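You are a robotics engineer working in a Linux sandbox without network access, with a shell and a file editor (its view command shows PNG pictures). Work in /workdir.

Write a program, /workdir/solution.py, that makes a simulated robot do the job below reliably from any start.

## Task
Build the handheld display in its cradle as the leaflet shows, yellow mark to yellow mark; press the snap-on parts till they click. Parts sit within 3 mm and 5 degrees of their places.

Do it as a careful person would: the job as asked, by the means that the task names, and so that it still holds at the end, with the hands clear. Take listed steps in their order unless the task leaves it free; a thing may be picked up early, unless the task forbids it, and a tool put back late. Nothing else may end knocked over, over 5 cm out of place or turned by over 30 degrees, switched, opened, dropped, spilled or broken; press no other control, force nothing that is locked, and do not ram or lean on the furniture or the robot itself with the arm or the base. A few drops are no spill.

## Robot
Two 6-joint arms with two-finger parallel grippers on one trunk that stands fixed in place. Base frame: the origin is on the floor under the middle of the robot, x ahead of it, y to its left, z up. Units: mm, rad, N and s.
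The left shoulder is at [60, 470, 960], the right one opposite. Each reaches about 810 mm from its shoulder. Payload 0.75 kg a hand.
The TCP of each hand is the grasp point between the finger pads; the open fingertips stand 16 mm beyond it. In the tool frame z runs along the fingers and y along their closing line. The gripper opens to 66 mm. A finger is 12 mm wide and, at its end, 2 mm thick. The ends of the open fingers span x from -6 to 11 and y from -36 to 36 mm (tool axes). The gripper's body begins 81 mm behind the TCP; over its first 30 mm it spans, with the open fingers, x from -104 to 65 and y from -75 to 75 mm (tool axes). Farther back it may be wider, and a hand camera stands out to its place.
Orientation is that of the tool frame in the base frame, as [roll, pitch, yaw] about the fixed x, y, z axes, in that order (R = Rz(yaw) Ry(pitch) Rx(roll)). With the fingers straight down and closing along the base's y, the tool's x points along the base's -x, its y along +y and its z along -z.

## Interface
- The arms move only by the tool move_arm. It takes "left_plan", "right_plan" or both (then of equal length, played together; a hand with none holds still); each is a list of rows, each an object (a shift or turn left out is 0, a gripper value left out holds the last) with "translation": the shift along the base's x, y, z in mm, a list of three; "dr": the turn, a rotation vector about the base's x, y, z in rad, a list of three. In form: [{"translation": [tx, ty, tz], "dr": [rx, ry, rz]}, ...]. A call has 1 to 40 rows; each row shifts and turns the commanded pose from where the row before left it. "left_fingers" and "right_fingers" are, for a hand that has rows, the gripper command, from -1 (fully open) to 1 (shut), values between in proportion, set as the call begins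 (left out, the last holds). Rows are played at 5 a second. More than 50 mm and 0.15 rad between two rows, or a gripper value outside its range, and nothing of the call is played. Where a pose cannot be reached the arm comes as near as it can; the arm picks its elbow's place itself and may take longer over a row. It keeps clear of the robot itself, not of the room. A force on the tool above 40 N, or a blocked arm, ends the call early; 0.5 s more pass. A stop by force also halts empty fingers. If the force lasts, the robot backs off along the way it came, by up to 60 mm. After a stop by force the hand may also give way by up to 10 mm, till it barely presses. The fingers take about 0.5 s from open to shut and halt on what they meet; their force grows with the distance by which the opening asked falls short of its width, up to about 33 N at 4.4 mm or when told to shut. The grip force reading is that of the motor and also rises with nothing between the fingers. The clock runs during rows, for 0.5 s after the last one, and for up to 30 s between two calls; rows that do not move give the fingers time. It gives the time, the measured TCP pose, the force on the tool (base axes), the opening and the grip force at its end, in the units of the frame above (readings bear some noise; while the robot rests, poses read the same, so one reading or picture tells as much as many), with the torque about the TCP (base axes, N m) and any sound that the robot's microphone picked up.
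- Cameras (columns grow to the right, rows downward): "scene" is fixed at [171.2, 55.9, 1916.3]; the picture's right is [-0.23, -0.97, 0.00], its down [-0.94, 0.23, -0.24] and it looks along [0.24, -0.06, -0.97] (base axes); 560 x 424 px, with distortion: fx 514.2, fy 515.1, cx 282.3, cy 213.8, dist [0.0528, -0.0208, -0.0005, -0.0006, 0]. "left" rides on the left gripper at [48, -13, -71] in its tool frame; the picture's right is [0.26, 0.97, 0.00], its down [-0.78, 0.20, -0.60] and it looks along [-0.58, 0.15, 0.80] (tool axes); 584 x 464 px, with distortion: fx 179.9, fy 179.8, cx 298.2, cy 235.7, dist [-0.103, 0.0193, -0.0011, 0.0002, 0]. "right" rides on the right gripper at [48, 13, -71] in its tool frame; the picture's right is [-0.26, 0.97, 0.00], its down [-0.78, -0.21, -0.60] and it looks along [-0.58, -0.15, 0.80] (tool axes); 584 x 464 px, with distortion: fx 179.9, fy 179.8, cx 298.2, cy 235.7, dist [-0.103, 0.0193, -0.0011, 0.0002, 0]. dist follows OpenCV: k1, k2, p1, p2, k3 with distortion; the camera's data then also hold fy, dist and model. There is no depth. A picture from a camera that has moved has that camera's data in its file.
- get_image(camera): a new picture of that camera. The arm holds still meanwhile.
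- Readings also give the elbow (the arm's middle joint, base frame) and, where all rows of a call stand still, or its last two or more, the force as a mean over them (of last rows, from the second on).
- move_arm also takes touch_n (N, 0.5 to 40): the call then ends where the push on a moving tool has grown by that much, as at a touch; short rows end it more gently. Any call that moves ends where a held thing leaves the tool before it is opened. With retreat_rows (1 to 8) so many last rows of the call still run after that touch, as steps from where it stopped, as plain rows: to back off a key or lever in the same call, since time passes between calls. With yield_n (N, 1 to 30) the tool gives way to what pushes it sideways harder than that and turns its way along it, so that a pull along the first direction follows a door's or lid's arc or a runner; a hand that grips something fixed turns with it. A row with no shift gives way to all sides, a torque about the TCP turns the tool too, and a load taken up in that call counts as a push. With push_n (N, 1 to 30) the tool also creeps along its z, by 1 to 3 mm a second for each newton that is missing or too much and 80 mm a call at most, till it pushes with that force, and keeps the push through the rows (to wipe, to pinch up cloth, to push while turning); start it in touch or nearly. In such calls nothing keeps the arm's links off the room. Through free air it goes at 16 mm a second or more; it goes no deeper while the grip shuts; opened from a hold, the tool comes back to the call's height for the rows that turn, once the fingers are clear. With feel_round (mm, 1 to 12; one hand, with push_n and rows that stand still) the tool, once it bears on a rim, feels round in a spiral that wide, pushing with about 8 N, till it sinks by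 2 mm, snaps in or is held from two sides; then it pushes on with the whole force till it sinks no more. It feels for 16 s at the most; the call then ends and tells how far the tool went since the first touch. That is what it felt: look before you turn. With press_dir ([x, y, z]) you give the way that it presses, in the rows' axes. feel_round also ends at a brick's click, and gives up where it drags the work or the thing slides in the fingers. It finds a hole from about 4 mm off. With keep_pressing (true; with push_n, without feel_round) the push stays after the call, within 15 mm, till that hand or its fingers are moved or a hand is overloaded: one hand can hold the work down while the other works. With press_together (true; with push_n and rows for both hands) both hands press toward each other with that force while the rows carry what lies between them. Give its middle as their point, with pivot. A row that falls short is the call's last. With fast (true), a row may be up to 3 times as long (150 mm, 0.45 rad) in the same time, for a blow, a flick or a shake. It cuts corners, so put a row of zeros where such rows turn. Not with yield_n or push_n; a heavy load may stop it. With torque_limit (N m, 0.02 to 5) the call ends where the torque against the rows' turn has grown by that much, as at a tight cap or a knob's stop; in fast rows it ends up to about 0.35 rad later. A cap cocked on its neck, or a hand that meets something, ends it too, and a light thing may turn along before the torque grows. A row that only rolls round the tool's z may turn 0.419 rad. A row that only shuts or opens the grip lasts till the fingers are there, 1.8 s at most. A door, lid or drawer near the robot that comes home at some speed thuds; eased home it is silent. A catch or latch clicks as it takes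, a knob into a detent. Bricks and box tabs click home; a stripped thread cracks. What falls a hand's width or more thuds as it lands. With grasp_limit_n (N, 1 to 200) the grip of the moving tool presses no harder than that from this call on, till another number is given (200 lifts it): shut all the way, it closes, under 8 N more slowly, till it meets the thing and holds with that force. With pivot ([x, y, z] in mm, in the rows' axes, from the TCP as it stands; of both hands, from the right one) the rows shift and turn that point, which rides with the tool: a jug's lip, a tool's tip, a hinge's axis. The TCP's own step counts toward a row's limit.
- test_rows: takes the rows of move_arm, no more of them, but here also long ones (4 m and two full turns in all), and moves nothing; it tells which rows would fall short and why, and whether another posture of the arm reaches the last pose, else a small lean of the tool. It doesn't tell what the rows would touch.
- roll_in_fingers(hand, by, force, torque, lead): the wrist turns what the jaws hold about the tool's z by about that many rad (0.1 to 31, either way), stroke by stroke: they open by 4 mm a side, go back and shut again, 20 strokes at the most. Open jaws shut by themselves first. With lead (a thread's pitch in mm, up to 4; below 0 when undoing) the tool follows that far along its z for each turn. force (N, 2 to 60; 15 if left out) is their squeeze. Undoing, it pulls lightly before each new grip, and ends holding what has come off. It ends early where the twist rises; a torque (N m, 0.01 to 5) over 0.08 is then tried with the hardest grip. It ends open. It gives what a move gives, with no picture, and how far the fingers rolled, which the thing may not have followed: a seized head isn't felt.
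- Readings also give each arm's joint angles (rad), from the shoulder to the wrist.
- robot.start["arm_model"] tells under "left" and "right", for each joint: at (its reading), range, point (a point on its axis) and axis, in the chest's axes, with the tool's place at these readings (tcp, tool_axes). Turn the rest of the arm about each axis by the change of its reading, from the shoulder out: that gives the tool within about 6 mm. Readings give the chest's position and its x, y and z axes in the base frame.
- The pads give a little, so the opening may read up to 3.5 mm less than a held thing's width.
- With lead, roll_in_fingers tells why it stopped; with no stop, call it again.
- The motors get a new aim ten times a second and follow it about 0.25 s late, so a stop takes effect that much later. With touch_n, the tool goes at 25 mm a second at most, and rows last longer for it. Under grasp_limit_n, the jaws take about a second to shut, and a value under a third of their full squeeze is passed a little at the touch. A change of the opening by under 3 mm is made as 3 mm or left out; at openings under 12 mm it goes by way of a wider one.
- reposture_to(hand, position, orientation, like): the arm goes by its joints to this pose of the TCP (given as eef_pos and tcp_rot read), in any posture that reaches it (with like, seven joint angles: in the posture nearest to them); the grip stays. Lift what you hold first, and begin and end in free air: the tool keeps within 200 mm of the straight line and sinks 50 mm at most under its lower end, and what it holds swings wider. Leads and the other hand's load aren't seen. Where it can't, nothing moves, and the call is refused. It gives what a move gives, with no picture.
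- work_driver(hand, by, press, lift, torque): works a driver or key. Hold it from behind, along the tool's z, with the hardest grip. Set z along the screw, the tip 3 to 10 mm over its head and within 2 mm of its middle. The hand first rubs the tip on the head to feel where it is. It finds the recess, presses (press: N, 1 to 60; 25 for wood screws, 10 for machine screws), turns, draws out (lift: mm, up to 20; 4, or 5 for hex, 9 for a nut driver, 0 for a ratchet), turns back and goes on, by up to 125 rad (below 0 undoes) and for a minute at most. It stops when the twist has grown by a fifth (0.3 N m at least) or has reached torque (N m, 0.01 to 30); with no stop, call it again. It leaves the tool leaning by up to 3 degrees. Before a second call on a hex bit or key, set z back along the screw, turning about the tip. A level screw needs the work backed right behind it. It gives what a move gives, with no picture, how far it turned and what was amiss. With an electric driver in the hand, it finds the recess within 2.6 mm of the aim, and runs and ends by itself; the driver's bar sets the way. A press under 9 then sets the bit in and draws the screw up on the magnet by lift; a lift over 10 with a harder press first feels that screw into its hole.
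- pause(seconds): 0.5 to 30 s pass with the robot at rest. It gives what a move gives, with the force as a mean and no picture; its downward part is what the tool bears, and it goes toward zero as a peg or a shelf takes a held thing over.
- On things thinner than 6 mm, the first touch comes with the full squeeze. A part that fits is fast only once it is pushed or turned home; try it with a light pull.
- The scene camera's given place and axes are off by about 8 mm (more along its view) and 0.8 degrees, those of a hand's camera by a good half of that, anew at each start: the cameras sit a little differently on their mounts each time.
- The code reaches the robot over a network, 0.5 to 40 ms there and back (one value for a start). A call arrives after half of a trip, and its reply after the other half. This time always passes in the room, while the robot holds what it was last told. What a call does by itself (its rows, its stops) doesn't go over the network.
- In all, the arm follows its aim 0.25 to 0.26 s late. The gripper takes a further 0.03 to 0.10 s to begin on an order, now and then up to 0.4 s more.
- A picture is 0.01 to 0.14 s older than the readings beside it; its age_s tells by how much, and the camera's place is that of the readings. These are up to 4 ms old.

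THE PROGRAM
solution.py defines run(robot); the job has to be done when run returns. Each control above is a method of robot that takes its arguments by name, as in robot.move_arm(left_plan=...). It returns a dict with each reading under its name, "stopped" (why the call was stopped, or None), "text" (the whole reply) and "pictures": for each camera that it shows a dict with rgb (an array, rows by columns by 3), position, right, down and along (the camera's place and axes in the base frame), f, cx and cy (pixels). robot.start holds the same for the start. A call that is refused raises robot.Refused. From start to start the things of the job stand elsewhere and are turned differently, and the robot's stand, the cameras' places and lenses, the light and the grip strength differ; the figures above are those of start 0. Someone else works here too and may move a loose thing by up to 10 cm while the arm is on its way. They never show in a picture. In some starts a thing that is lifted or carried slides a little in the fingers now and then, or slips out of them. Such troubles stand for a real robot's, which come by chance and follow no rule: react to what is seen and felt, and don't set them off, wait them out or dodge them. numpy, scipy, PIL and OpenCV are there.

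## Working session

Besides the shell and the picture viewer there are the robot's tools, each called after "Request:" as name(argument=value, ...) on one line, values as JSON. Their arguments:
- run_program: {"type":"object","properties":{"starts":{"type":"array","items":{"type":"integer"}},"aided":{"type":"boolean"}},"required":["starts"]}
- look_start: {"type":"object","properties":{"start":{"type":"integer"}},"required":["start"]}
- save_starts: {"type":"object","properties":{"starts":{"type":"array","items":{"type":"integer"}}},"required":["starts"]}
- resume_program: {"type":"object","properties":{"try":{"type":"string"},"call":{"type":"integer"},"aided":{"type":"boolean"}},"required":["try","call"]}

Start 0 reads:
clock: 0.0
left_eef_pos: [343.3, 87.1, 1029.7]
left_tcp_rot: [3.131, -0.009, -3.142]
left_contact_force: [0.3, 0.5, -0.1]
left_ft_torque: [0.03, 0.01, -0.01]
left_gripper_width: 66.0
left_grip_force: 0.1
left_joint angles: [0.934, 0.433, 0.0, 1.065, 0.002, 1.658, 0.932]
left_elbow: [167.0, 324.7, 1207.0]
right_eef_pos: [302.4, -742.8, 1072.4]
right_tcp_rot: [3.115, -0.025, -3.141]
right_contact_force: [0.5, 0.3, 0.1]
right_ft_torque: [0.02, 0.01, -0.01]
right_gripper_width: 66.0
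right_grip_force: 0.0
right_joint angles: [-0.843, 0.044, 0.0, 1.478, -0.002, 1.656, -0.843]
right_elbow: [108.0, -524.0, 1257.1]
chest position: [-0.2, -0.1, 960.1]
chest axes: [[1.0, 0.0, 0.0], [0.0, 1.0, 0.0], [0.0, 0.0, 1.0]]
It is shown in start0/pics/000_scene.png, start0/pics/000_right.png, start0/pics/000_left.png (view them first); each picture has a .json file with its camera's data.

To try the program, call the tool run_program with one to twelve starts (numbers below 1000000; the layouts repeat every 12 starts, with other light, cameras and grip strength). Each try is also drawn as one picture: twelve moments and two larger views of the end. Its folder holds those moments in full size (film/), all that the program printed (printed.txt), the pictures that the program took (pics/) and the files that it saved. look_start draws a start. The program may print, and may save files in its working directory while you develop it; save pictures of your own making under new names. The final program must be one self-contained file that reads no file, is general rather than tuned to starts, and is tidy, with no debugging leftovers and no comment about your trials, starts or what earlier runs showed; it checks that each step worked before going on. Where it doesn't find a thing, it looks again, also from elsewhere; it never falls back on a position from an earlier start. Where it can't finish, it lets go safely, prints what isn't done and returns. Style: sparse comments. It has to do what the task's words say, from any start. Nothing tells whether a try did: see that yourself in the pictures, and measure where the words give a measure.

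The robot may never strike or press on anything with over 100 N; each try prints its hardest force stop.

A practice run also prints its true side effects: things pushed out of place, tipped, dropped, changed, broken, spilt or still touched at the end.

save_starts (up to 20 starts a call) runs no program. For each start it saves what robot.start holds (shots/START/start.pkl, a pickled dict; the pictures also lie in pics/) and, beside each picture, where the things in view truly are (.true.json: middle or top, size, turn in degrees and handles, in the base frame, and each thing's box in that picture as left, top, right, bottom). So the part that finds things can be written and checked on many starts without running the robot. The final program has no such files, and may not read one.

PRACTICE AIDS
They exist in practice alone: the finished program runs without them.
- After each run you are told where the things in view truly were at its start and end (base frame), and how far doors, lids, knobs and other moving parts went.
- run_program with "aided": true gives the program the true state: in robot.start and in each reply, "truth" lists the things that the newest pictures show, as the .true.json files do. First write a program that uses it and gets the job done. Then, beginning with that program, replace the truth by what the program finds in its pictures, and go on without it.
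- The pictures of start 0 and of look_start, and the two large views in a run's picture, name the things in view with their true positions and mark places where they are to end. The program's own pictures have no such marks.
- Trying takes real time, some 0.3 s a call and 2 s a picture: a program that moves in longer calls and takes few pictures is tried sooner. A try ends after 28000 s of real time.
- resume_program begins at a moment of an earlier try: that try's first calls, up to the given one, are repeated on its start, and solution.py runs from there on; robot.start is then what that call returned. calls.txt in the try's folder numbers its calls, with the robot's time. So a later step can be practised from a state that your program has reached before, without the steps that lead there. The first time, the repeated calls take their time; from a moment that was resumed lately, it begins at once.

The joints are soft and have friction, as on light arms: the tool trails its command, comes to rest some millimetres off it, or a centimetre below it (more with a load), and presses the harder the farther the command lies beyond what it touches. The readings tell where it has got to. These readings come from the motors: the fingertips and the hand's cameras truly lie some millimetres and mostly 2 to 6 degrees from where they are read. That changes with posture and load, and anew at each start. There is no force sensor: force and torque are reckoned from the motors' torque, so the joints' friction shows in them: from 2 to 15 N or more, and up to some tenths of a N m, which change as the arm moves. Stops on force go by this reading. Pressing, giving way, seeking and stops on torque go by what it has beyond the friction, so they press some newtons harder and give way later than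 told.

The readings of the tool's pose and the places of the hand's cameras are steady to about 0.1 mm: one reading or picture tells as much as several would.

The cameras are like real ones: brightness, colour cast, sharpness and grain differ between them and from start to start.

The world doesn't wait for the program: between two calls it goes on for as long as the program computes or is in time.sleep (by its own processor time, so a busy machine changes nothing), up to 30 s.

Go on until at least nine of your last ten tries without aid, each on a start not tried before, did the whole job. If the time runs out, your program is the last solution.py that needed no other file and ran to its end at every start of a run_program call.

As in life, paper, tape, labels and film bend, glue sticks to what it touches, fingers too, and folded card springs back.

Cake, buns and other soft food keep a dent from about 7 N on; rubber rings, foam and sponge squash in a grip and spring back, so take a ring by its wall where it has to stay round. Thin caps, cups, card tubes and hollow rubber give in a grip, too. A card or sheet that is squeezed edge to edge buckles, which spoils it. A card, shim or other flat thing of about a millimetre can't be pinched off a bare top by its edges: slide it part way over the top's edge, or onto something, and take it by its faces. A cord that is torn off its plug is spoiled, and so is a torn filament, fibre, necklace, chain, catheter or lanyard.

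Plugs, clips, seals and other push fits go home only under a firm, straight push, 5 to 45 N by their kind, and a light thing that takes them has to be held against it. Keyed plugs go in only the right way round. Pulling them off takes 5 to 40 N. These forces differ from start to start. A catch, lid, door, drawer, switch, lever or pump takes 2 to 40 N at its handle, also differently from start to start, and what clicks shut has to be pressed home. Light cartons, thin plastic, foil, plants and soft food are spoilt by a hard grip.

```bash
cd /workdir; ls -laR . | head -50; cat start0/pics/*.json; nproc; free -g; python3 -c "import cv2, numpy, scipy; print(cv2.__version__, numpy.__version__, scipy.__version__)"
```

```text
.:
total 16
drwxr-xr-x  4 agent agent 4096 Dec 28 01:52 .
drwxr-xr-x 22 root  root  4096 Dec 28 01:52 ..
drwxr-xr-x  2 agent agent 4096 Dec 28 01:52 pics
drwxr-xr-x  3 agent agent 4096 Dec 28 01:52 start0

./pics:
total 8
drwxr-xr-x 2 agent agent 4096 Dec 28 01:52 .
drwxr-xr-x 4 agent agent 4096 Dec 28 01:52 ..

./start0:
total 12
drwxr-xr-x 3 agent agent 4096 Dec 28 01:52 .
drwxr-xr-x 4 agent agent 4096 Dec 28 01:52 ..
drwxr-xr-x 2 agent agent 4096 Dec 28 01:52 pics

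./start0/pics:
total 1040
drwxr-xr-x 2 agent agent   4096 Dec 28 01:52 .
drwxr-xr-x 3 agent agent   4096 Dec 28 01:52 ..
-rw-r--r-- 1 agent agent    273 Jan  1  1970 000_left.json
-rw-r--r-- 1 agent agent 389405 Jan  1  1970 000_left.png
-rw-r--r-- 1 agent agent    276 Jan  1  1970 000_right.json
-rw-r--r-- 1 agent agent 327273 Jan  1  1970 000_right.png
-rw-r--r-- 1 agent agent    276 Jan  1  1970 000_scene.json
-rw-r--r-- 1 agent agent 320733 Jan  1  1970 000_scene.png
{"position": [295.2, 73.5, 1101.2], "right": [-0.2554, 0.9667, 0.0116], "down": [0.7804, 0.1991, 0.5927], "along": [0.5707, 0.1605, -0.8053], "f": 179.9, "cx": 298.2, "cy": 235.7, "fy": 179.8, "dist": [-0.103, 0.0193, -0.0011, 0.0002, 0], "model": "radial", "age_s": 0.027}{"position": [255.5, -731.8, 1144.8], "right": [0.2568, 0.9663, 0.0182], "down": [0.7896, -0.2206, 0.5725], "along": [0.5572, -0.1327, -0.8197], "f": 179.9, "cx": 298.2, "cy": 235.7, "fy": 179.8, "dist": [-0.103, 0.0193, -0.0011, 0.0002, 0], "model": "radial", "age_s": 0.032}{"position": [171.2, 55.9, 1916.3], "right": [-0.2328, -0.9725, 0.0], "down": [-0.9431, 0.2258, -0.2442], "along": [0.2375, -0.0569, -0.9697], "f": 514.2, "cx": 282.3, "cy": 213.8, "fy": 515.1, "dist": [0.0528, -0.0208, -0.0005, -0.0006, 0], "model": "radial", "age_s": 0.105}2
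               total        used        free      shared  buff/cache   available
Mem:               3           0           3           0           0           3
Swap:              0           0           0
4.12.0 2.3.5 1.16.1
```

View /workdir/start0/pics/000_scene.png

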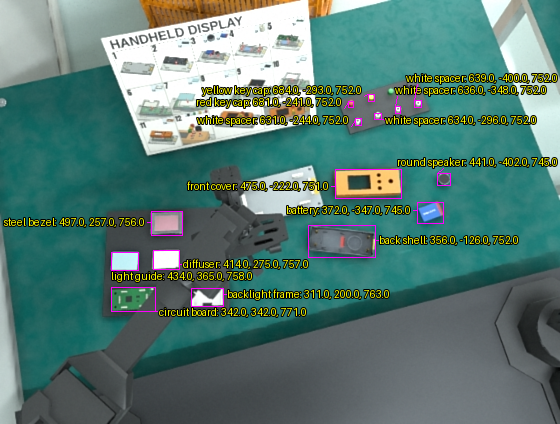

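View /workdir/start0/pics/000_left.png

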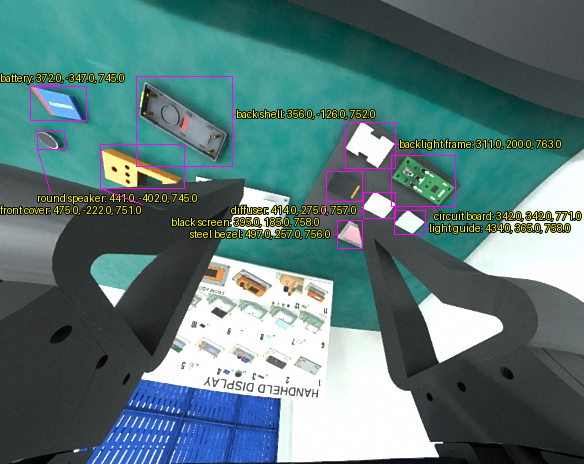

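View /workdir/start0/pics/000_right.png

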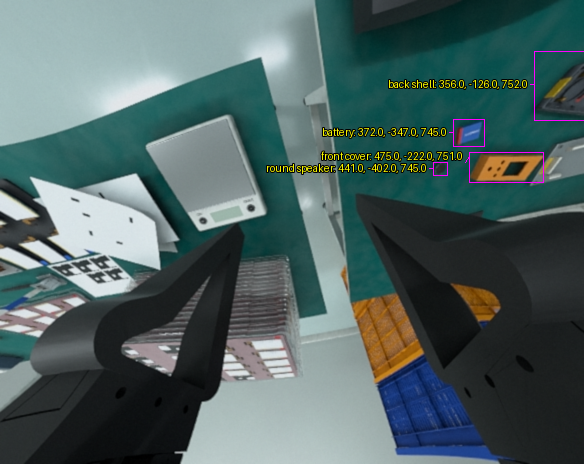

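Request:
save_starts(starts=[0,1,2,3,4,5,6,7,8,9,10,11])

```text
shots/0: start.pkl, pics/000_scene.true.json, pics/000_right.true.json, pics/000_left.true.json
shots/1: start.pkl, pics/000_scene.true.json, pics/000_right.true.json, pics/000_left.true.json
shots/2: start.pkl, pics/000_scene.true.json, pics/000_right.true.json, pics/000_left.true.json
shots/3: start.pkl, pics/000_scene.true.json, pics/000_right.true.json, pics/000_left.true.json
shots/4: start.pkl, pics/000_scene.true.json, pics/000_right.true.json, pics/000_left.true.json
shots/5: start.pkl, pics/000_scene.true.json, pics/000_right.true.json, pics/000_left.true.json
shots/6: start.pkl, pics/000_scene.true.json, pics/000_right.true.json, pics/000_left.true.json
shots/7: start.pkl, pics/000_scene.true.json, pics/000_right.true.json, pics/000_left.true.json
shots/8: start.pkl, pics/000_scene.true.json, pics/000_right.true.json, pics/000_left.true.json
shots/9: start.pkl, pics/000_scene.true.json, pics/000_right.true.json, pics/000_left.true.json
shots/10: start.pkl, pics/000_scene.true.json, pics/000_right.true.json, pics/000_left.true.json
shots/11: start.pkl, pics/000_scene.true.json, pics/000_right.true.json, pics/000_left.true.json
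```

Request:
look_start(start=1)

```text
clock: 0.0
left_eef_pos: [338.4, 104.4, 1017.9]
left_tcp_rot: [3.131, -0.009, 3.142]
left_contact_force: [1.3, -0.2, 0.3]
left_ft_torque: [0.01, -0.01, 0.02]
left_gripper_width: 66.0
left_grip_force: 0.1
left_joint angles: [0.92, 0.363, 0.0, 1.213, 0.0, 1.58, 0.918]
left_elbow: [158.0, 340.9, 1219.0]
right_eef_pos: [311.2, -732.0, 1004.8]
right_tcp_rot: [3.117, -0.023, 3.141]
right_contact_force: [-0.7, 1.7, 0.1]
right_ft_torque: [0.03, 0.04, 0.01]
right_gripper_width: 66.0
right_grip_force: 0.2
right_joint angles: [-0.806, 0.049, 0.0, 1.698, 0.0, 1.428, -0.808]
right_elbow: [110.9, -523.8, 1257.0]
chest position: [-0.0, 0.2, 959.8]
chest axes: [[1.0, 0.0, 0.0], [0.0, 1.0, 0.0], [0.0, 0.0, 1.0]]
pictures: runs/002_start1/pics/000_scene.png, runs/002_start1/pics/000_right.png, runs/002_start1/pics/000_left.png
```

```bash
cd /workdir; find shots/0 runs -type f | head -40; python3 -m json.tool shots/0/pics/000_scene.true.json | python3 -c "
import sys,json
d=json.load(sys.stdin)
print(type(d))
if isinstance(d,dict):
    for k,v in d.items():
        if isinstance(v,list):
            for e in v: print(k,e)
        else: print(k,v)
else:
    for e in d: print(e)
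"; python3 -c "
import pickle
d=pickle.load(open('shots/0/start.pkl','rb'))
for k,v in d.items():
    if k=='pictures':
        for c,p in v.items(): print(c,{a:(b if a!='rgb' else b.shape) for a,b in p.items()})
    else: print(k,':',v)
"
```

```text
shots/0/start.pkl
shots/0/pics/000_scene.png
shots/0/pics/000_left.json
shots/0/pics/000_left.png
shots/0/pics/000_scene.json
shots/0/pics/000_scene.true.json
shots/0/pics/000_right.true.json
shots/0/pics/000_right.png
shots/0/pics/000_left.true.json
shots/0/pics/000_right.json
runs/002_start1/pics/000_scene.png
runs/002_start1/pics/000_left.json
runs/002_start1/pics/000_left.png
runs/002_start1/pics/000_scene.json
runs/002_start1/pics/000_right.png
runs/002_start1/pics/000_right.json
<class 'dict'>
time_s 0.0
things {'name': 'back shell', 'centre': [356.0, -126.0, 752.0], 'size': [150.0, 58.0, 24.0], 'yaw': -111.0, 'tilt': 0, 'foot_top_z': [740.0, 764.0], 'box': [308, 225, 375, 257]}
things {'name': 'round speaker', 'centre': [441.0, -402.0, 745.0], 'size': [28.0, 28.0, 10.0], 'yaw': -122.0, 'tilt': 0, 'foot_top_z': [740.0, 750.0], 'box': [437, 173, 450, 185]}
things {'name': 'white spacer', 'centre': [631.0, -244.0, 752.0], 'size': [12.0, 12.0, 13.0], 'yaw': -87.0, 'tilt': 0, 'foot_top_z': [746.0, 759.0], 'box': [355, 118, 361, 125]}
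things {'name': 'white spacer', 'centre': [634.0, -296.0, 752.0], 'size': [12.0, 12.0, 13.0], 'yaw': -87.0, 'tilt': 0, 'foot_top_z': [746.0, 759.0], 'box': [374, 113, 381, 119]}
things {'name': 'white spacer', 'centre': [636.0, -348.0, 752.0], 'size': [12.0, 12.0, 13.0], 'yaw': -87.0, 'tilt': 0, 'foot_top_z': [746.0, 759.0], 'box': [395, 106, 400, 113]}
things {'name': 'white spacer', 'centre': [639.0, -400.0, 752.0], 'size': [12.0, 12.0, 13.0], 'yaw': -87.0, 'tilt': 0, 'foot_top_z': [746.0, 759.0], 'box': [414, 100, 421, 107]}
things {'name': 'circuit board', 'centre': [342.0, 342.0, 771.0], 'size': [137.0, 46.0, 29.0], 'yaw': -100.0, 'tilt': 0, 'foot_top_z': [757.0, 786.0], 'box': [111, 287, 155, 311]}
things {'name': 'light guide', 'centre': [434.0, 365.0, 758.0], 'size': [58.0, 40.0, 3.0], 'yaw': -105.0, 'tilt': 0, 'foot_top_z': [757.0, 760.0], 'box': [111, 252, 138, 270]}
things {'name': 'diffuser', 'centre': [414.0, 275.0, 757.0], 'size': [58.0, 40.0, 1.0], 'yaw': -102.0, 'tilt': 0, 'foot_top_z': [757.0, 758.0], 'box': [153, 250, 179, 269]}
things {'name': 'black screen', 'centre': [395.0, 185.0, 758.0], 'size': [58.0, 40.0, 2.0], 'yaw': -99.0, 'tilt': 0, 'foot_top_z': [757.0, 759.0]}
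things {'name': 'battery', 'centre': [372.0, -347.0, 745.0], 'size': [50.0, 34.0, 10.0], 'yaw': -84.0, 'tilt': 0, 'foot_top_z': [740.0, 750.0], 'box': [417, 202, 443, 223]}
things {'name': 'backlight frame', 'centre': [311.0, 200.0, 763.0], 'size': [68.0, 46.0, 12.0], 'yaw': -102.0, 'tilt': 0, 'foot_top_z': [757.0, 769.0], 'box': [191, 288, 223, 306]}
things {'name': 'steel bezel', 'centre': [497.0, 257.0, 756.0], 'size': [72.0, 50.0, 5.0], 'yaw': -102.0, 'tilt': 0, 'foot_top_z': [753.0, 758.0], 'box': [151, 211, 182, 235]}
things {'name': 'front cover', 'centre': [475.0, -222.0, 751.0], 'size': [150.0, 58.0, 22.0], 'yaw': -102.0, 'tilt': 0, 'foot_top_z': [740.0, 762.0], 'box': [335, 169, 401, 198]}
things {'name': 'red key cap', 'centre': [681.0, -241.0, 752.0], 'size': [13.0, 13.0, 12.0], 'yaw': -87.0, 'tilt': 0, 'foot_top_z': [746.0, 758.0], 'box': [348, 101, 353, 107]}
things {'name': 'yellow key cap', 'centre': [684.0, -293.0, 752.0], 'size': [13.0, 13.0, 12.0], 'yaw': -87.0, 'tilt': 0, 'foot_top_z': [746.0, 758.0], 'box': [368, 94, 374, 101]}
stopped : None
text : clock: 0.0
left_eef_pos: [343.3, 87.1, 1029.7]
left_tcp_rot: [3.131, -0.009, -3.142]
left_contact_force: [0.3, 0.5, -0.1]
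left_ft_torque: [0.03, 0.01, -0.01]
left_gripper_width: 66.0
left_grip_force: 0.1
left_joint angles: [0.934, 0.433, 0.0, 1.065, 0.002, 1.658, 0.932]
left_elbow: [167.0, 324.7, 1207.0]
right_eef_pos: [302.4, -742.8, 1072.4]
right_tcp_rot: [3.115, -0.025, -3.141]
right_contact_force: [0.5, 0.3, 0.1]
right_ft_torque: [0.02, 0.01, -0.01]
right_gripper_width: 66.0
right_grip_force: 0.0
right_joint angles: [-0.843, 0.044, 0.0, 1.478, -0.002, 1.656, -0.843]
right_elbow: [108.0, -524.0, 1257.1]
chest position: [-0.2, -0.1, 960.1]
chest axes: [[1.0, 0.0, 0.0], [0.0, 1.0, 0.0], [0.0, 0.0, 1.0]]
clock : 0.0
left_eef_pos : [343.3, 87.1, 1029.7]
left_tcp_rot : [3.131, -0.009, -3.142]
left_contact_force : [0.3, 0.5, -0.1]
left_ft_torque : [0.03, 0.01, -0.01]
left_gripper_width : 66.0
left_grip_force : 0.1
left_joint angles : [0.934, 0.433, 0.0, 1.065, 0.002, 1.658, 0.932]
left_elbow : [167.0, 324.7, 1207.0]
right_eef_pos : [302.4, -742.8, 1072.4]
right_tcp_rot : [3.115, -0.025, -3.141]
right_contact_force : [0.5, 0.3, 0.1]
right_ft_torque : [0.02, 0.01, -0.01]
right_gripper_width : 66.0
right_grip_force : 0.0
right_joint angles : [-0.843, 0.044, 0.0, 1.478, -0.002, 1.656, -0.843]
right_elbow : [108.0, -524.0, 1257.1]
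chest position : [-0.2, -0.1, 960.1]
chest axes : [[1.0, 0.0, 0.0], [0.0, 1.0, 0.0], [0.0, 0.0, 1.0]]
scene {'position': array([ 171.2,   55.9, 1916.3]), 'right': array([-0.2328, -0.9725,  0.    ]), 'down': array([-0.9431,  0.2258, -0.2442]), 'along': array([ 0.2375, -0.0569, -0.9697]), 'f': 514.2, 'cx': 282.3, 'cy': 213.8, 'fy': 515.1, 'dist': array([ 0.0528, -0.0208, -0.0005, -0.0006,  0.    ]), 'model': 'radial', 'age_s': 0.105, 'rgb': (424, 560, 3)}
right {'position': array([ 255.5, -731.8, 1144.8]), 'right': array([0.2568, 0.9663, 0.0182]), 'down': array([ 0.7896, -0.2206,  0.5725]), 'along': array([ 0.5572, -0.1327, -0.8197]), 'f': 179.9, 'cx': 298.2, 'cy': 235.7, 'fy': 179.8, 'dist': array([-0.103 ,  0.0193, -0.0011,  0.0002,  0.    ]), 'model': 'radial', 'age_s': 0.032, 'rgb': (464, 584, 3)}
left {'position': array([ 295.2,   73.5, 1101.2]), 'right': array([-0.2554,  0.9667,  0.0116]), 'down': array([0.7804, 0.1991, 0.5927]), 'along': array([ 0.5707,  0.1605, -0.8053]), 'f': 179.9, 'cx': 298.2, 'cy': 235.7, 'fy': 179.8, 'dist': array([-0.103 ,  0.0193, -0.0011,  0.0002,  0.    ]), 'model': 'radial', 'age_s': 0.027, 'rgb': (464, 584, 3)}
arm_model : {'left': {'at': [0.93358, 0.43267, 0.0, 1.06483, 0.00122, 1.65824, 0.93253], 'range': [[-3.05433, 3.05433], [-1.81514, 1.22173], [0.0, 0.0], [0.03491, 3.10669], [-3.05433, 3.05433], [-1.8326, 2.19911], [-3.05433, 3.05433]], 'point': [[60.0, 470.0, -48.1], [60.0, 470.0, 0.0], [60.0, 470.0, 0.0], [167.0, 325.4, 247.4], [285.7, 165.1, 262.0], [345.0, 85.0, 269.3], [344.0, 86.1, 164.6]], 'axis': [[0.0, 0.0, -1.0], [0.8038, 0.595, 0.0], [0.0, 0.0, 0.0], [0.8038, 0.595, 0.0], [-0.5934, 0.8016, -0.0732], [0.8038, 0.5949, -0.0012], [0.0095, -0.0107, 0.9999]], 'slides': [False, False, False, False, False, False, False], 'tcp':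 [343.2, 87.1, 69.6], 'tool_axes': [[-1.0, 0.0004, 0.0087], [0.0005, 0.9999, 0.0107], [-0.0087, 0.0107, -0.9999]]}, 'right': {'at': [-0.84334, 0.04381, 0.0, 1.47777, -0.00209, 1.65667, -0.84352], 'range': [[-3.05433, 3.05433], [-1.81514, 1.22173], [0.0, 0.0], [0.03491, 3.10669], [-3.05433, 3.05433], [-1.8326, 2.19911], [-3.05433, 3.05433]], 'point': [[60.0, -470.0, -48.0], [60.0, -470.0, 0.0], [60.0, -470.0, 0.0], [108.3, -524.3, 297.1], [241.1, -673.5, 306.9], [307.6, -748.1, 311.8], [304.8, -745.3, 207.2]], 'axis': [[0.0, 0.0, 1.0], [0.7469, 0.665, 0.0], [0.0, 0.0, 0.0], [0.7469, 0.665, 0.0], [0.6642, -0.746, 0.0491], [0.7469, 0.6649, -0.002], [-0.0259, 0.026, -0.9993]], 'slides': [False, False, False, False, False, False, False], 'tcp': [302.5, -742.9, 112.2], 'tool_axes': [[-0.9997, 0.0005, 0.0251], [0.0011, 0.9997, 0.026], [-0.0251, 0.026, -0.9993]]}}
```

```bash
cd /workdir; mkdir -p tmp; python3 -c "
import cv2, numpy as np
ims=[cv2.imread(f'shots/{i}/pics/000_scene.png') for i in range(12)]
print([i.shape for i in ims])
ims=[cv2.resize(i,(560,424)) for i in ims]
cv2.imwrite('tmp/a.png',np.vstack([np.hstack(ims[0:3]),np.hstack(ims[3:6])]))
cv2.imwrite('tmp/b.png',np.vstack([np.hstack(ims[6:9]),np.hstack(ims[9:12])]))
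cv2.imwrite('tmp/c.png',cv2.resize(ims[0],None,fx=3,fy=3,interpolation=cv2.INTER_CUBIC))
"
```

```text
[(424, 560, 3), (424, 560, 3), (424, 560, 3), (424, 560, 3), (424, 560, 3), (424, 560, 3), (424, 560, 3), (424, 560, 3), (424, 560, 3), (424, 560, 3), (424, 560, 3), (424, 560, 3)]
```

View /workdir/tmp/a.png

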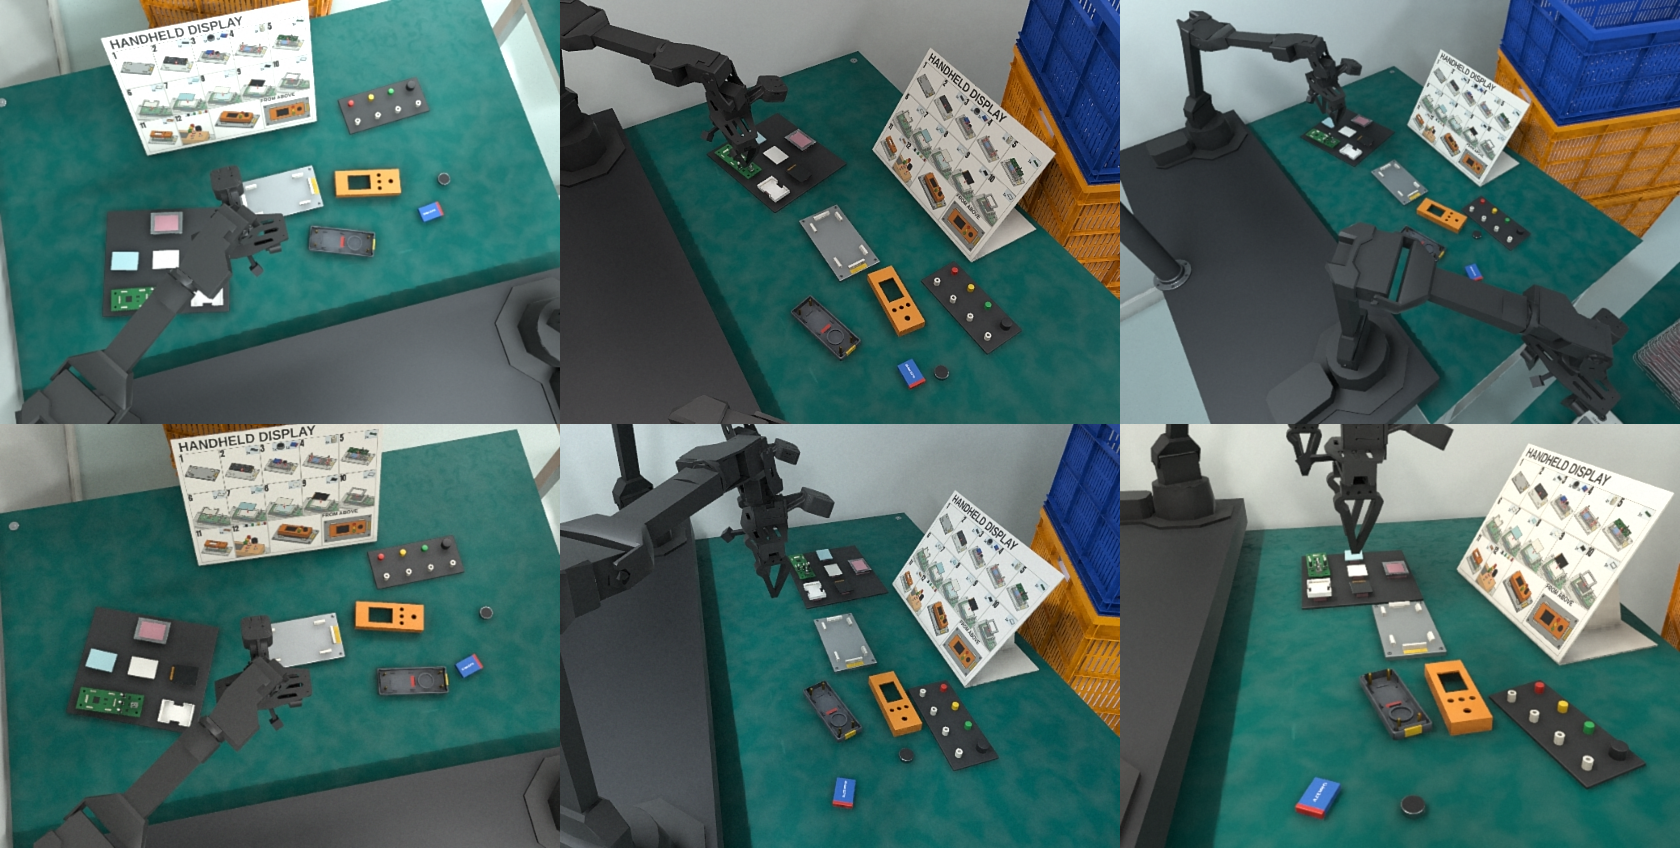

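View /workdir/tmp/b.png

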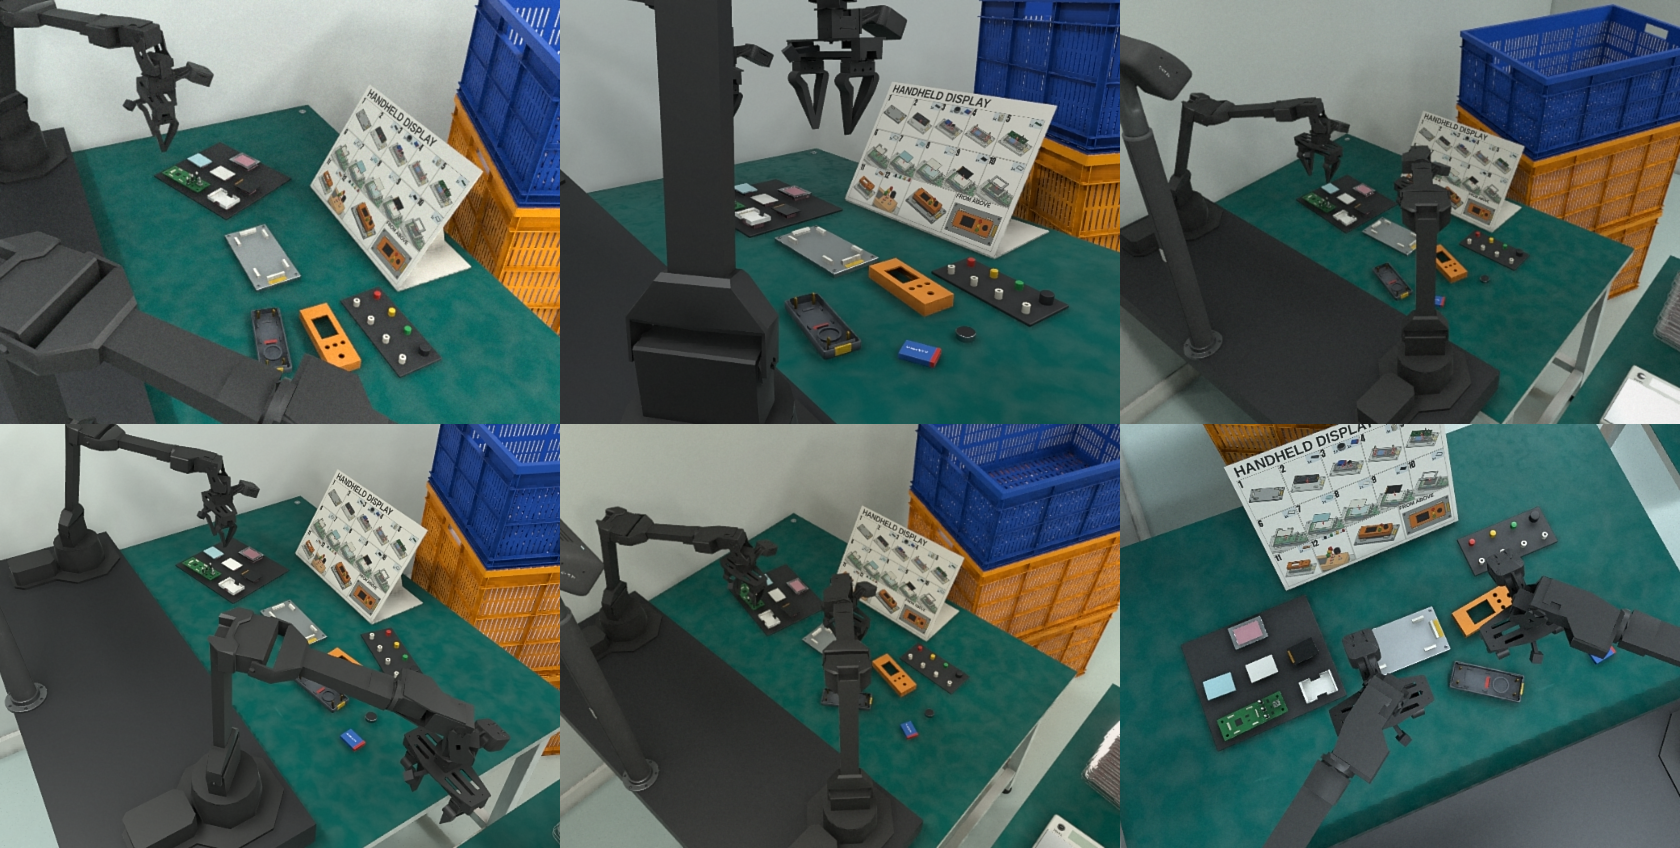

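View /workdir/tmp/c.png

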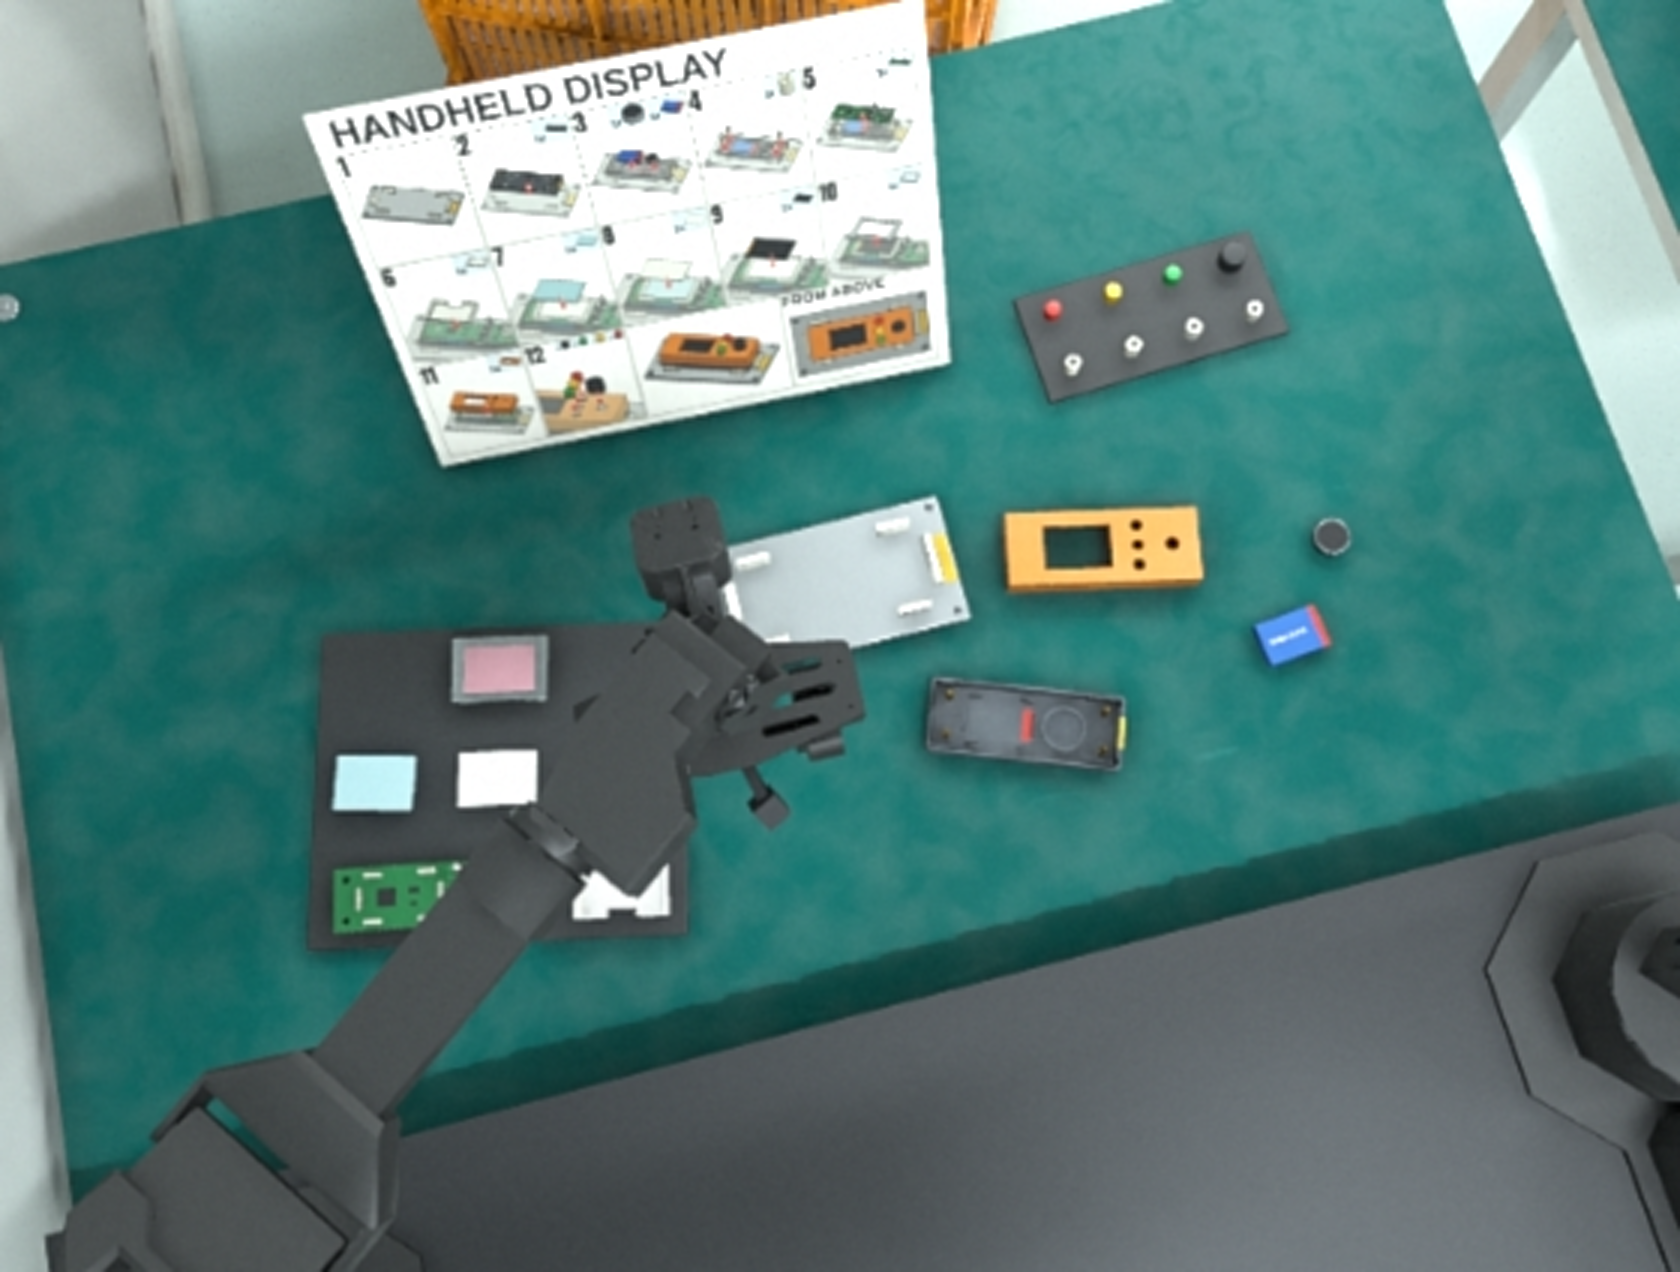

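```bash
cd /workdir; python3 -c "
import json,pickle,collections
T=collections.defaultdict(dict)
for i in range(12):
    for c in ['scene','left','right']:
        d=json.load(open(f'shots/{i}/pics/000_{c}.true.json'))
        cnt=collections.Counter()
        for e in d['things']:
            T[e['name']][(i,tuple(e['centre']))]=e
for n,v in T.items():
    print(n, set(tuple(e['size']) for e in v.values()), set(k for e in v.values() for k in e)-{'name','centre','size','yaw','tilt','foot_top_z','box'})
    print('   ',' | '.join('%d: %d %d %d y%d'%(k[0],*k[1],e['yaw']) for k,e in v.items()))
for i in range(12):
    d=pickle.load(open(f'shots/{i}/start.pkl','rb'))
    print(i,d['left_eef_pos'],d['right_eef_pos'],d['chest position'],d['pictures']['scene']['position'],d['pictures']['scene']['f'],d['pictures']['left']['f'],d['pictures']['left']['cx'],d['pictures']['left']['cy'],d['pictures']['left']['dist'],d['pictures']['left']['rgb'].shape, d['arm_model']['left']['point'][1])
"
```

```text
back shell {(150.0, 58.0, 24.0)} set()
    0: 356 -126 752 y-111 | 1: 367 -188 752 y-75 | 2: 398 -260 752 y-73 | 3: 368 -240 752 y-99 | 4: 411 -209 752 y-76 | 5: 442 -231 752 y-78 | 6: 423 -239 752 y-105 | 7: 341 -216 752 y-102 | 8: 326 -147 752 y-111 | 9: 425 -260 752 y-81 | 10: 367 -185 752 y-56 | 11: 355 -150 752 y-124
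round speaker {(28.0, 28.0, 10.0)} set()
    0: 441 -402 745 y-122 | 1: 514 -385 745 y-105 | 2: 557 -339 745 y-88 | 3: 489 -441 745 y-77 | 4: 518 -354 745 y-91 | 5: 434 -431 745 y-93 | 6: 503 -395 745 y-77 | 7: 490 -365 745 y-57 | 8: 508 -358 745 y-127 | 9: 477 -400 745 y-72 | 10: 494 -400 745 y-90 | 11: 424 -415 745 y-124
white spacer {(12.0, 12.0, 13.0)} set()
    0: 631 -244 752 y-87 | 0: 634 -296 752 y-87 | 0: 636 -348 752 y-87 | 0: 639 -400 752 y-87 | 1: 628 -217 752 y-86 | 1: 631 -269 752 y-86 | 1: 634 -320 752 y-86 | 1: 637 -372 752 y-86 | 2: 614 -309 752 y-87 | 2: 617 -361 752 y-87 | 2: 619 -413 752 y-87 | 3: 614 -240 752 y-89 | 3: 615 -292 752 y-89 | 3: 616 -344 752 y-89 | 3: 617 -396 752 y-89 | 4: 612 -226 752 y-90 | 4: 612 -278 752 y-90 | 4: 612 -330 752 y-90 | 4: 612 -382 752 y-90 | 5: 614 -255 752 y-74 | 5: 628 -305 752 y-74 | 5: 643 -355 752 y-74 | 5: 658 -405 752 y-74 | 6: 619 -227 752 y-88 | 6: 621 -279 752 y-88 | 6: 622 -331 752 y-88 | 6: 624 -383 752 y-88 | 7: 616 -226 752 y-93 | 7: 613 -278 752 y-93 | 7: 610 -330 752 y-93 | 7: 608 -382 752 y-93 | 8: 624 -225 752 y-90 | 8: 624 -277 752 y-90 | 8: 624 -329 752 y-90 | 8: 624 -381 752 y-90 | 9: 657 -175 752 y-105 | 9: 644 -225 752 y-105 | 9: 630 -276 752 y-105 | 9: 617 -326 752 y-105 | 10: 627 -227 752 y-92 | 10: 625 -279 752 y-92 | 10: 623 -331 752 y-92 | 10: 621 -383 752 y-92 | 11: 605 -249 752 y-89 | 11: 607 -301 752 y-89 | 11: 608 -353 752 y-89 | 11: 609 -405 752 y-89
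circuit board {(137.0, 46.0, 29.0)} set()
    0: 342 342 771 y-100 | 1: 401 339 771 y-74 | 2: 398 345 771 y-71 | 3: 440 408 771 y-109 | 4: 474 340 771 y-86 | 5: 351 302 771 y-88 | 6: 432 340 771 y-65 | 7: 453 327 771 y-87 | 8: 470 315 771 y-94 | 9: 390 362 771 y-74 | 10: 463 367 771 y-101 | 11: 470 325 771 y-86
light guide {(58.0, 40.0, 3.0)} set()
    0: 434 365 758 y-105 | 1: 474 400 758 y-79 | 2: 467 410 758 y-76 | 3: 534 417 758 y-114 | 4: 558 385 758 y-91 | 5: 436 343 758 y-93 | 6: 494 413 758 y-70 | 7: 537 370 758 y-92 | 8: 559 347 758 y-99 | 9: 463 423 758 y-79 | 10: 555 389 758 y-106 | 11: 554 370 758 y-91
diffuser {(58.0, 40.0, 1.0)} set()
    0: 414 275 757 y-102 | 1: 496 311 757 y-76 | 2: 494 322 757 y-73 | 3: 502 331 757 y-111 | 4: 561 293 757 y-88 | 5: 435 251 757 y-90 | 6: 530 328 757 y-67 | 7: 538 278 757 y-89 | 8: 549 256 757 y-96 | 9: 485 334 757 y-76 | 10: 535 299 757 y-103 | 11: 557 278 757 y-88
black screen {(58.0, 40.0, 2.0)} set()
    0: 395 185 758 y-99 | 1: 518 221 758 y-73 | 2: 520 233 758 y-70 | 3: 470 245 758 y-108 | 4: 564 201 758 y-85 | 5: 435 159 758 y-87 | 6: 567 244 758 y-64 | 7: 539 186 758 y-86 | 8: 539 165 758 y-93 | 9: 506 244 758 y-73 | 10: 514 210 758 y-100 | 11: 560 186 758 y-85
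battery {(50.0, 34.0, 10.0)} set()
    0: 372 -347 745 y-84 | 1: 462 -358 745 y-94 | 2: 456 -430 745 y-109 | 3: 378 -370 745 y-73 | 4: 383 -391 745 y-115 | 5: 329 -398 745 y-119 | 6: 444 -396 745 y-76 | 7: 405 -356 745 y-64 | 8: 341 -297 745 y-64 | 9: 399 -431 745 y-84 | 10: 407 -392 745 y-117 | 11: 324 -403 745 y-81
backlight frame {(68.0, 46.0, 12.0)} set()
    0: 311 200 763 y-102 | 1: 436 198 763 y-76 | 2: 439 206 763 y-73 | 3: 389 272 763 y-111 | 4: 479 196 763 y-88 | 5: 350 157 763 y-90 | 6: 490 207 763 y-67 | 7: 454 182 763 y-89 | 8: 454 171 763 y-96 | 9: 425 221 763 y-76 | 10: 430 226 763 y-103 | 11: 475 180 763 y-88
steel bezel {(72.0, 50.0, 5.0)} set()
    0: 497 257 756 y-102 | 1: 578 331 756 y-76 | 2: 575 346 756 y-73 | 3: 582 301 756 y-111 | 4: 646 296 756 y-88 | 5: 520 250 756 y-90 | 6: 608 362 756 y-67 | 7: 623 279 756 y-89 | 8: 633 247 756 y-96 | 9: 567 354 756 y-76 | 10: 617 280 756 y-103 | 11: 642 281 756 y-88
front cover {(150.0, 58.0, 22.0)} set()
    0: 475 -222 751 y-102 | 1: 525 -208 751 y-97 | 2: 517 -217 751 y-70 | 3: 519 -223 751 y-104 | 4: 543 -230 751 y-90 | 5: 535 -235 751 y-88 | 6: 525 -284 751 y-94 | 7: 520 -218 751 y-96 | 8: 489 -227 751 y-111 | 9: 525 -249 751 y-80 | 10: 534 -234 751 y-104 | 11: 500 -218 751 y-81
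red key cap {(13.0, 13.0, 12.0)} set()
    0: 681 -241 752 y-87 | 1: 677 -213 752 y-86 | 2: 661 -255 752 y-87 | 3: 664 -239 752 y-89 | 4: 662 -226 752 y-90 | 5: 662 -241 752 y-74 | 6: 669 -226 752 y-88 | 7: 665 -228 752 y-93 | 8: 674 -225 752 y-90 | 9: 705 -188 752 y-105 | 10: 677 -229 752 y-92 | 11: 655 -248 752 y-89
yellow key cap {(13.0, 13.0, 12.0)} set()
    0: 684 -293 752 y-87 | 1: 681 -265 752 y-86 | 2: 664 -307 752 y-87 | 3: 665 -291 752 y-89 | 4: 662 -278 752 y-90 | 5: 676 -291 752 y-74 | 6: 671 -278 752 y-88 | 7: 663 -280 752 y-93 | 8: 674 -277 752 y-90 | 9: 692 -238 752 y-105 | 10: 675 -281 752 y-92 | 11: 657 -300 752 y-89
green key cap {(13.0, 13.0, 12.0)} set()
    2: 666 -359 752 y-87
0 [343.3, 87.1, 1029.7] [302.4, -742.8, 1072.4] [-0.2, -0.1, 960.1] [ 171.2   55.9 1916.3] 514.2 179.9 298.2 235.7 [-0.103   0.0193 -0.0011  0.0002  0.    ] (464, 584, 3) [60.0, 470.0, 0.0]
1 [338.4, 104.4, 1017.9] [311.2, -732.0, 1004.8] [-0.0, 0.2, 959.8] [ 108.1 -694.5 1758.3] 553.1 179.9 298.2 235.7 [-0.103   0.0193 -0.0011  0.0002  0.    ] (464, 584, 3) [60.0, 470.0, 0.0]
2 [340.1, 99.9, 1029.5] [299.7, -741.2, 971.4] [-0.1, -0.1, 960.1] [ -15.6 -752.6 1667.4] 369.4 179.9 298.2 235.7 [-0.103   0.0193 -0.0011  0.0002  0.    ] (464, 584, 3) [60.0, 470.0, 0.0]
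3 [343.2, 86.4, 996.9] [303.1, -742.1, 1065.9] [0.0, 0.2, 960.1] [ 184.    77.9 1953.9] 561.2 179.9 298.2 235.7 [-0.103   0.0193 -0.0011  0.0002  0.    ] (464, 584, 3) [60.0, 470.0, 0.0]
4 [328.0, 134.6, 1040.5] [323.2, -145.1, 1048.0] [-0.1, 0.0, 959.9] [ 258.6 -745.5 1442.8] 419.2 179.9 298.2 235.7 [-0.103   0.0193 -0.0011  0.0002  0.    ] (464, 584, 3) [60.0, 470.0, 0.0]
5 [345.4, 78.6, 1026.6] [399.5, -225.0, 1004.3] [-0.2, -0.1, 960.0] [ 348.8 -896.2 1234.7] 546.0 179.9 298.2 235.7 [-0.103   0.0193 -0.0011  0.0002  0.    ] (464, 584, 3) [60.0, 470.0, 0.0]
6 [337.7, 106.8, 1027.5] [309.3, -733.9, 1010.2] [0.1, 0.1, 959.9] [ 137.1 -890.5 1598.3] 561.2 179.9 298.2 235.7 [-0.103   0.0193 -0.0011  0.0002  0.    ] (464, 584, 3) [60.0, 470.0, 0.0]
7 [384.5, 163.3, 978.3] [357.7, -216.6, 1050.5] [0.1, 0.1, 960.0] [ -52.1 -778.7 1187.4] 552.1 179.9 298.2 235.7 [-0.103   0.0193 -0.0011  0.0002  0.    ] (464, 584, 3) [60.0, 470.0, 0.0]
8 [281.2, 71.4, 1057.7] [351.0, -227.0, 997.1] [0.0, 0.0, 959.9] [-606.6 -970.3 1885.4] 561.2 179.9 298.2 235.7 [-0.103   0.0193 -0.0011  0.0002  0.    ] (464, 584, 3) [60.0, 470.0, 0.0]
9 [381.4, 170.9, 983.0] [314.0, -727.5, 974.0] [-0.1, 0.1, 960.0] [ -170.2 -1046.1  1797.9] 561.2 179.9 298.2 235.7 [-0.103   0.0193 -0.0011  0.0002  0.    ] (464, 584, 3) [60.0, 470.0, 0.0]
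10 [271.1, 103.5, 1061.5] [386.7, -158.5, 986.6] [0.0, -0.0, 959.8] [-398.8 -856.7 2134.8] 561.2 179.9 298.2 235.7 [-0.103   0.0193 -0.0011  0.0002  0.    ] (464, 584, 3) [60.0, 470.0, 0.0]
11 [345.0, 79.8, 987.4] [378.2, -178.2, 979.6] [-0.1, 0.0, 960.0] [ 250.5   85.2 1844.7] 524.8 179.9 298.2 235.7 [-0.103   0.0193 -0.0011  0.0002  0.    ] (464, 584, 3) [60.0, 470.0, 0.0]
```

```bash
cd /workdir; cat > lib.py <<'EOF'
import numpy as np, cv2, json, pickle
from scipy.spatial.transform import Rotation as Rot
def loadcam(p):
    d=json.load(open(p.replace('.png','.json')))
    d['rgb']=cv2.imread(p)[:,:,::-1].copy()
    return d
def KD(c):
    return np.array([[c['f'],0,c['cx']],[0,c['fy'],c['cy']],[0,0,1.]]),np.array(c['dist'],float)
def camR(c):
    return np.array([c['right'],c['down'],c['along']],float).T
def ray(c,uv):
    K,D=KD(c)
    p=cv2.undistortPointsIter(np.array(uv,float).reshape(-1,1,2),K,D,None,None,(cv2.TERM_CRITERIA_COUNT,50,0)).reshape(-1,2)
    return np.c_[p,np.ones(len(p))]@camR(c).T
def onz(c,uv,z):
    r=ray(c,uv);o=np.array(c['position'])
    return o+r*((z-o[2])/r[:,2])[:,None]
def proj(c,P):
    K,D=KD(c)
    q=(np.array(P,float).reshape(-1,3)-np.array(c['position']))@camR(c)
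    return cv2.projectPoints(q,np.zeros(3),np.zeros(3),K,D)[0].reshape(-1,2)
EOF
python3 -c "
from lib import *
c=loadcam('shots/0/pics/000_scene.png')
print(onz(c,[(148,155),(316,121)],740))
for z in (900,950,1000): print(onz(c,[(101,38),(308,0)],z))
print(onz(c,[(312,165),(323,206),(243,182)],745))
"
```

```text
[[ 677.14330416  268.51102094  740.        ]
 [ 669.03712355 -148.821549    740.        ]]
[[ 900.19856373  291.44260931  900.        ]
 [ 888.94853332 -175.67333844  900.        ]]
[[ 864.33324031  279.85436719  950.        ]
 [ 853.63668971 -164.2803768   950.        ]]
[[ 828.4679169   268.26612507 1000.        ]
 [ 818.32484609 -152.88741515 1000.        ]]
[[ 558.93097878 -110.42757369  745.        ]
 [ 454.14369072 -110.55076846  745.        ]
 [ 555.80254884   60.12481754  745.        ]]
```

```bash
cd /workdir; cat > solution.py <<'EOF'
import numpy as np, os, sys, pickle
from scipy.spatial.transform import Rotation as Rot
def Rm(rpy): return Rot.from_euler('xyz',rpy).as_matrix()
DOWN=np.diag([-1.,1,-1])
def run(robot):
    print(os.getcwd(), os.listdir('.'), __file__ if '__file__' in globals() else None)
    print([a for a in dir(robot) if not a.startswith('_')])
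    S={'r':robot.start}
    print(robot.start.get('truth'))
    def pose(h): return np.array(S['r'][h+'_eef_pos']),Rm(S['r'][h+'_tcp_rot'])
    def goto(h,p,R,**k):
        p0,R0=pose(h)
        d=np.array(p)-p0; w=Rot.from_matrix(R@R0.T).as_rotvec()
        n=int(max(np.linalg.norm(d)/30,np.linalg.norm(w)/0.1))+1
        r=robot.move_arm(**{h+'_plan':[{'translation':(d/n).tolist(),'dr':(w/n).tolist()}]*n},**k)
        S['r']=r
        p1,R1=pose(h)
        print(h,'goal',np.round(p,1),'err',np.round(p1-p,1),np.round(np.degrees(Rot.from_matrix(R1@R.T).as_rotvec()),2),r['stopped'],r['clock'],list(r['pictures']))
        return r
    Rl=Rot.from_euler('y',-40,degrees=True).as_matrix()@DOWN
    nrm=np.array([-.866,0,.5]); up=np.array([.5,0,.866])
    def view(h,y,s,dist=140):
        c=np.array([673,y,742])+up*s+nrm*dist
        off=np.array([48,-13 if h=='left' else 13,-71])
        r=goto(h,c-Rl@off,Rl)
        r=robot.get_image(camera=h)
        return r
    r=view('left',200,190)
    print(r['text']); print(S['r']['text']); print(r.keys())
    view('left',200,90)
    view('left',80,90)
    view('left',80,190)
    goto('left',[350,300,1000],DOWN)
    goto('right',[400,-300,1000],DOWN)
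    view('right',-70,190)
    view('right',-70,90)
    view('right',20,70)
    goto('right',[400,-300,1000],DOWN)
    robot.get_image(camera='scene')
EOF
```

```text
(no output)
```

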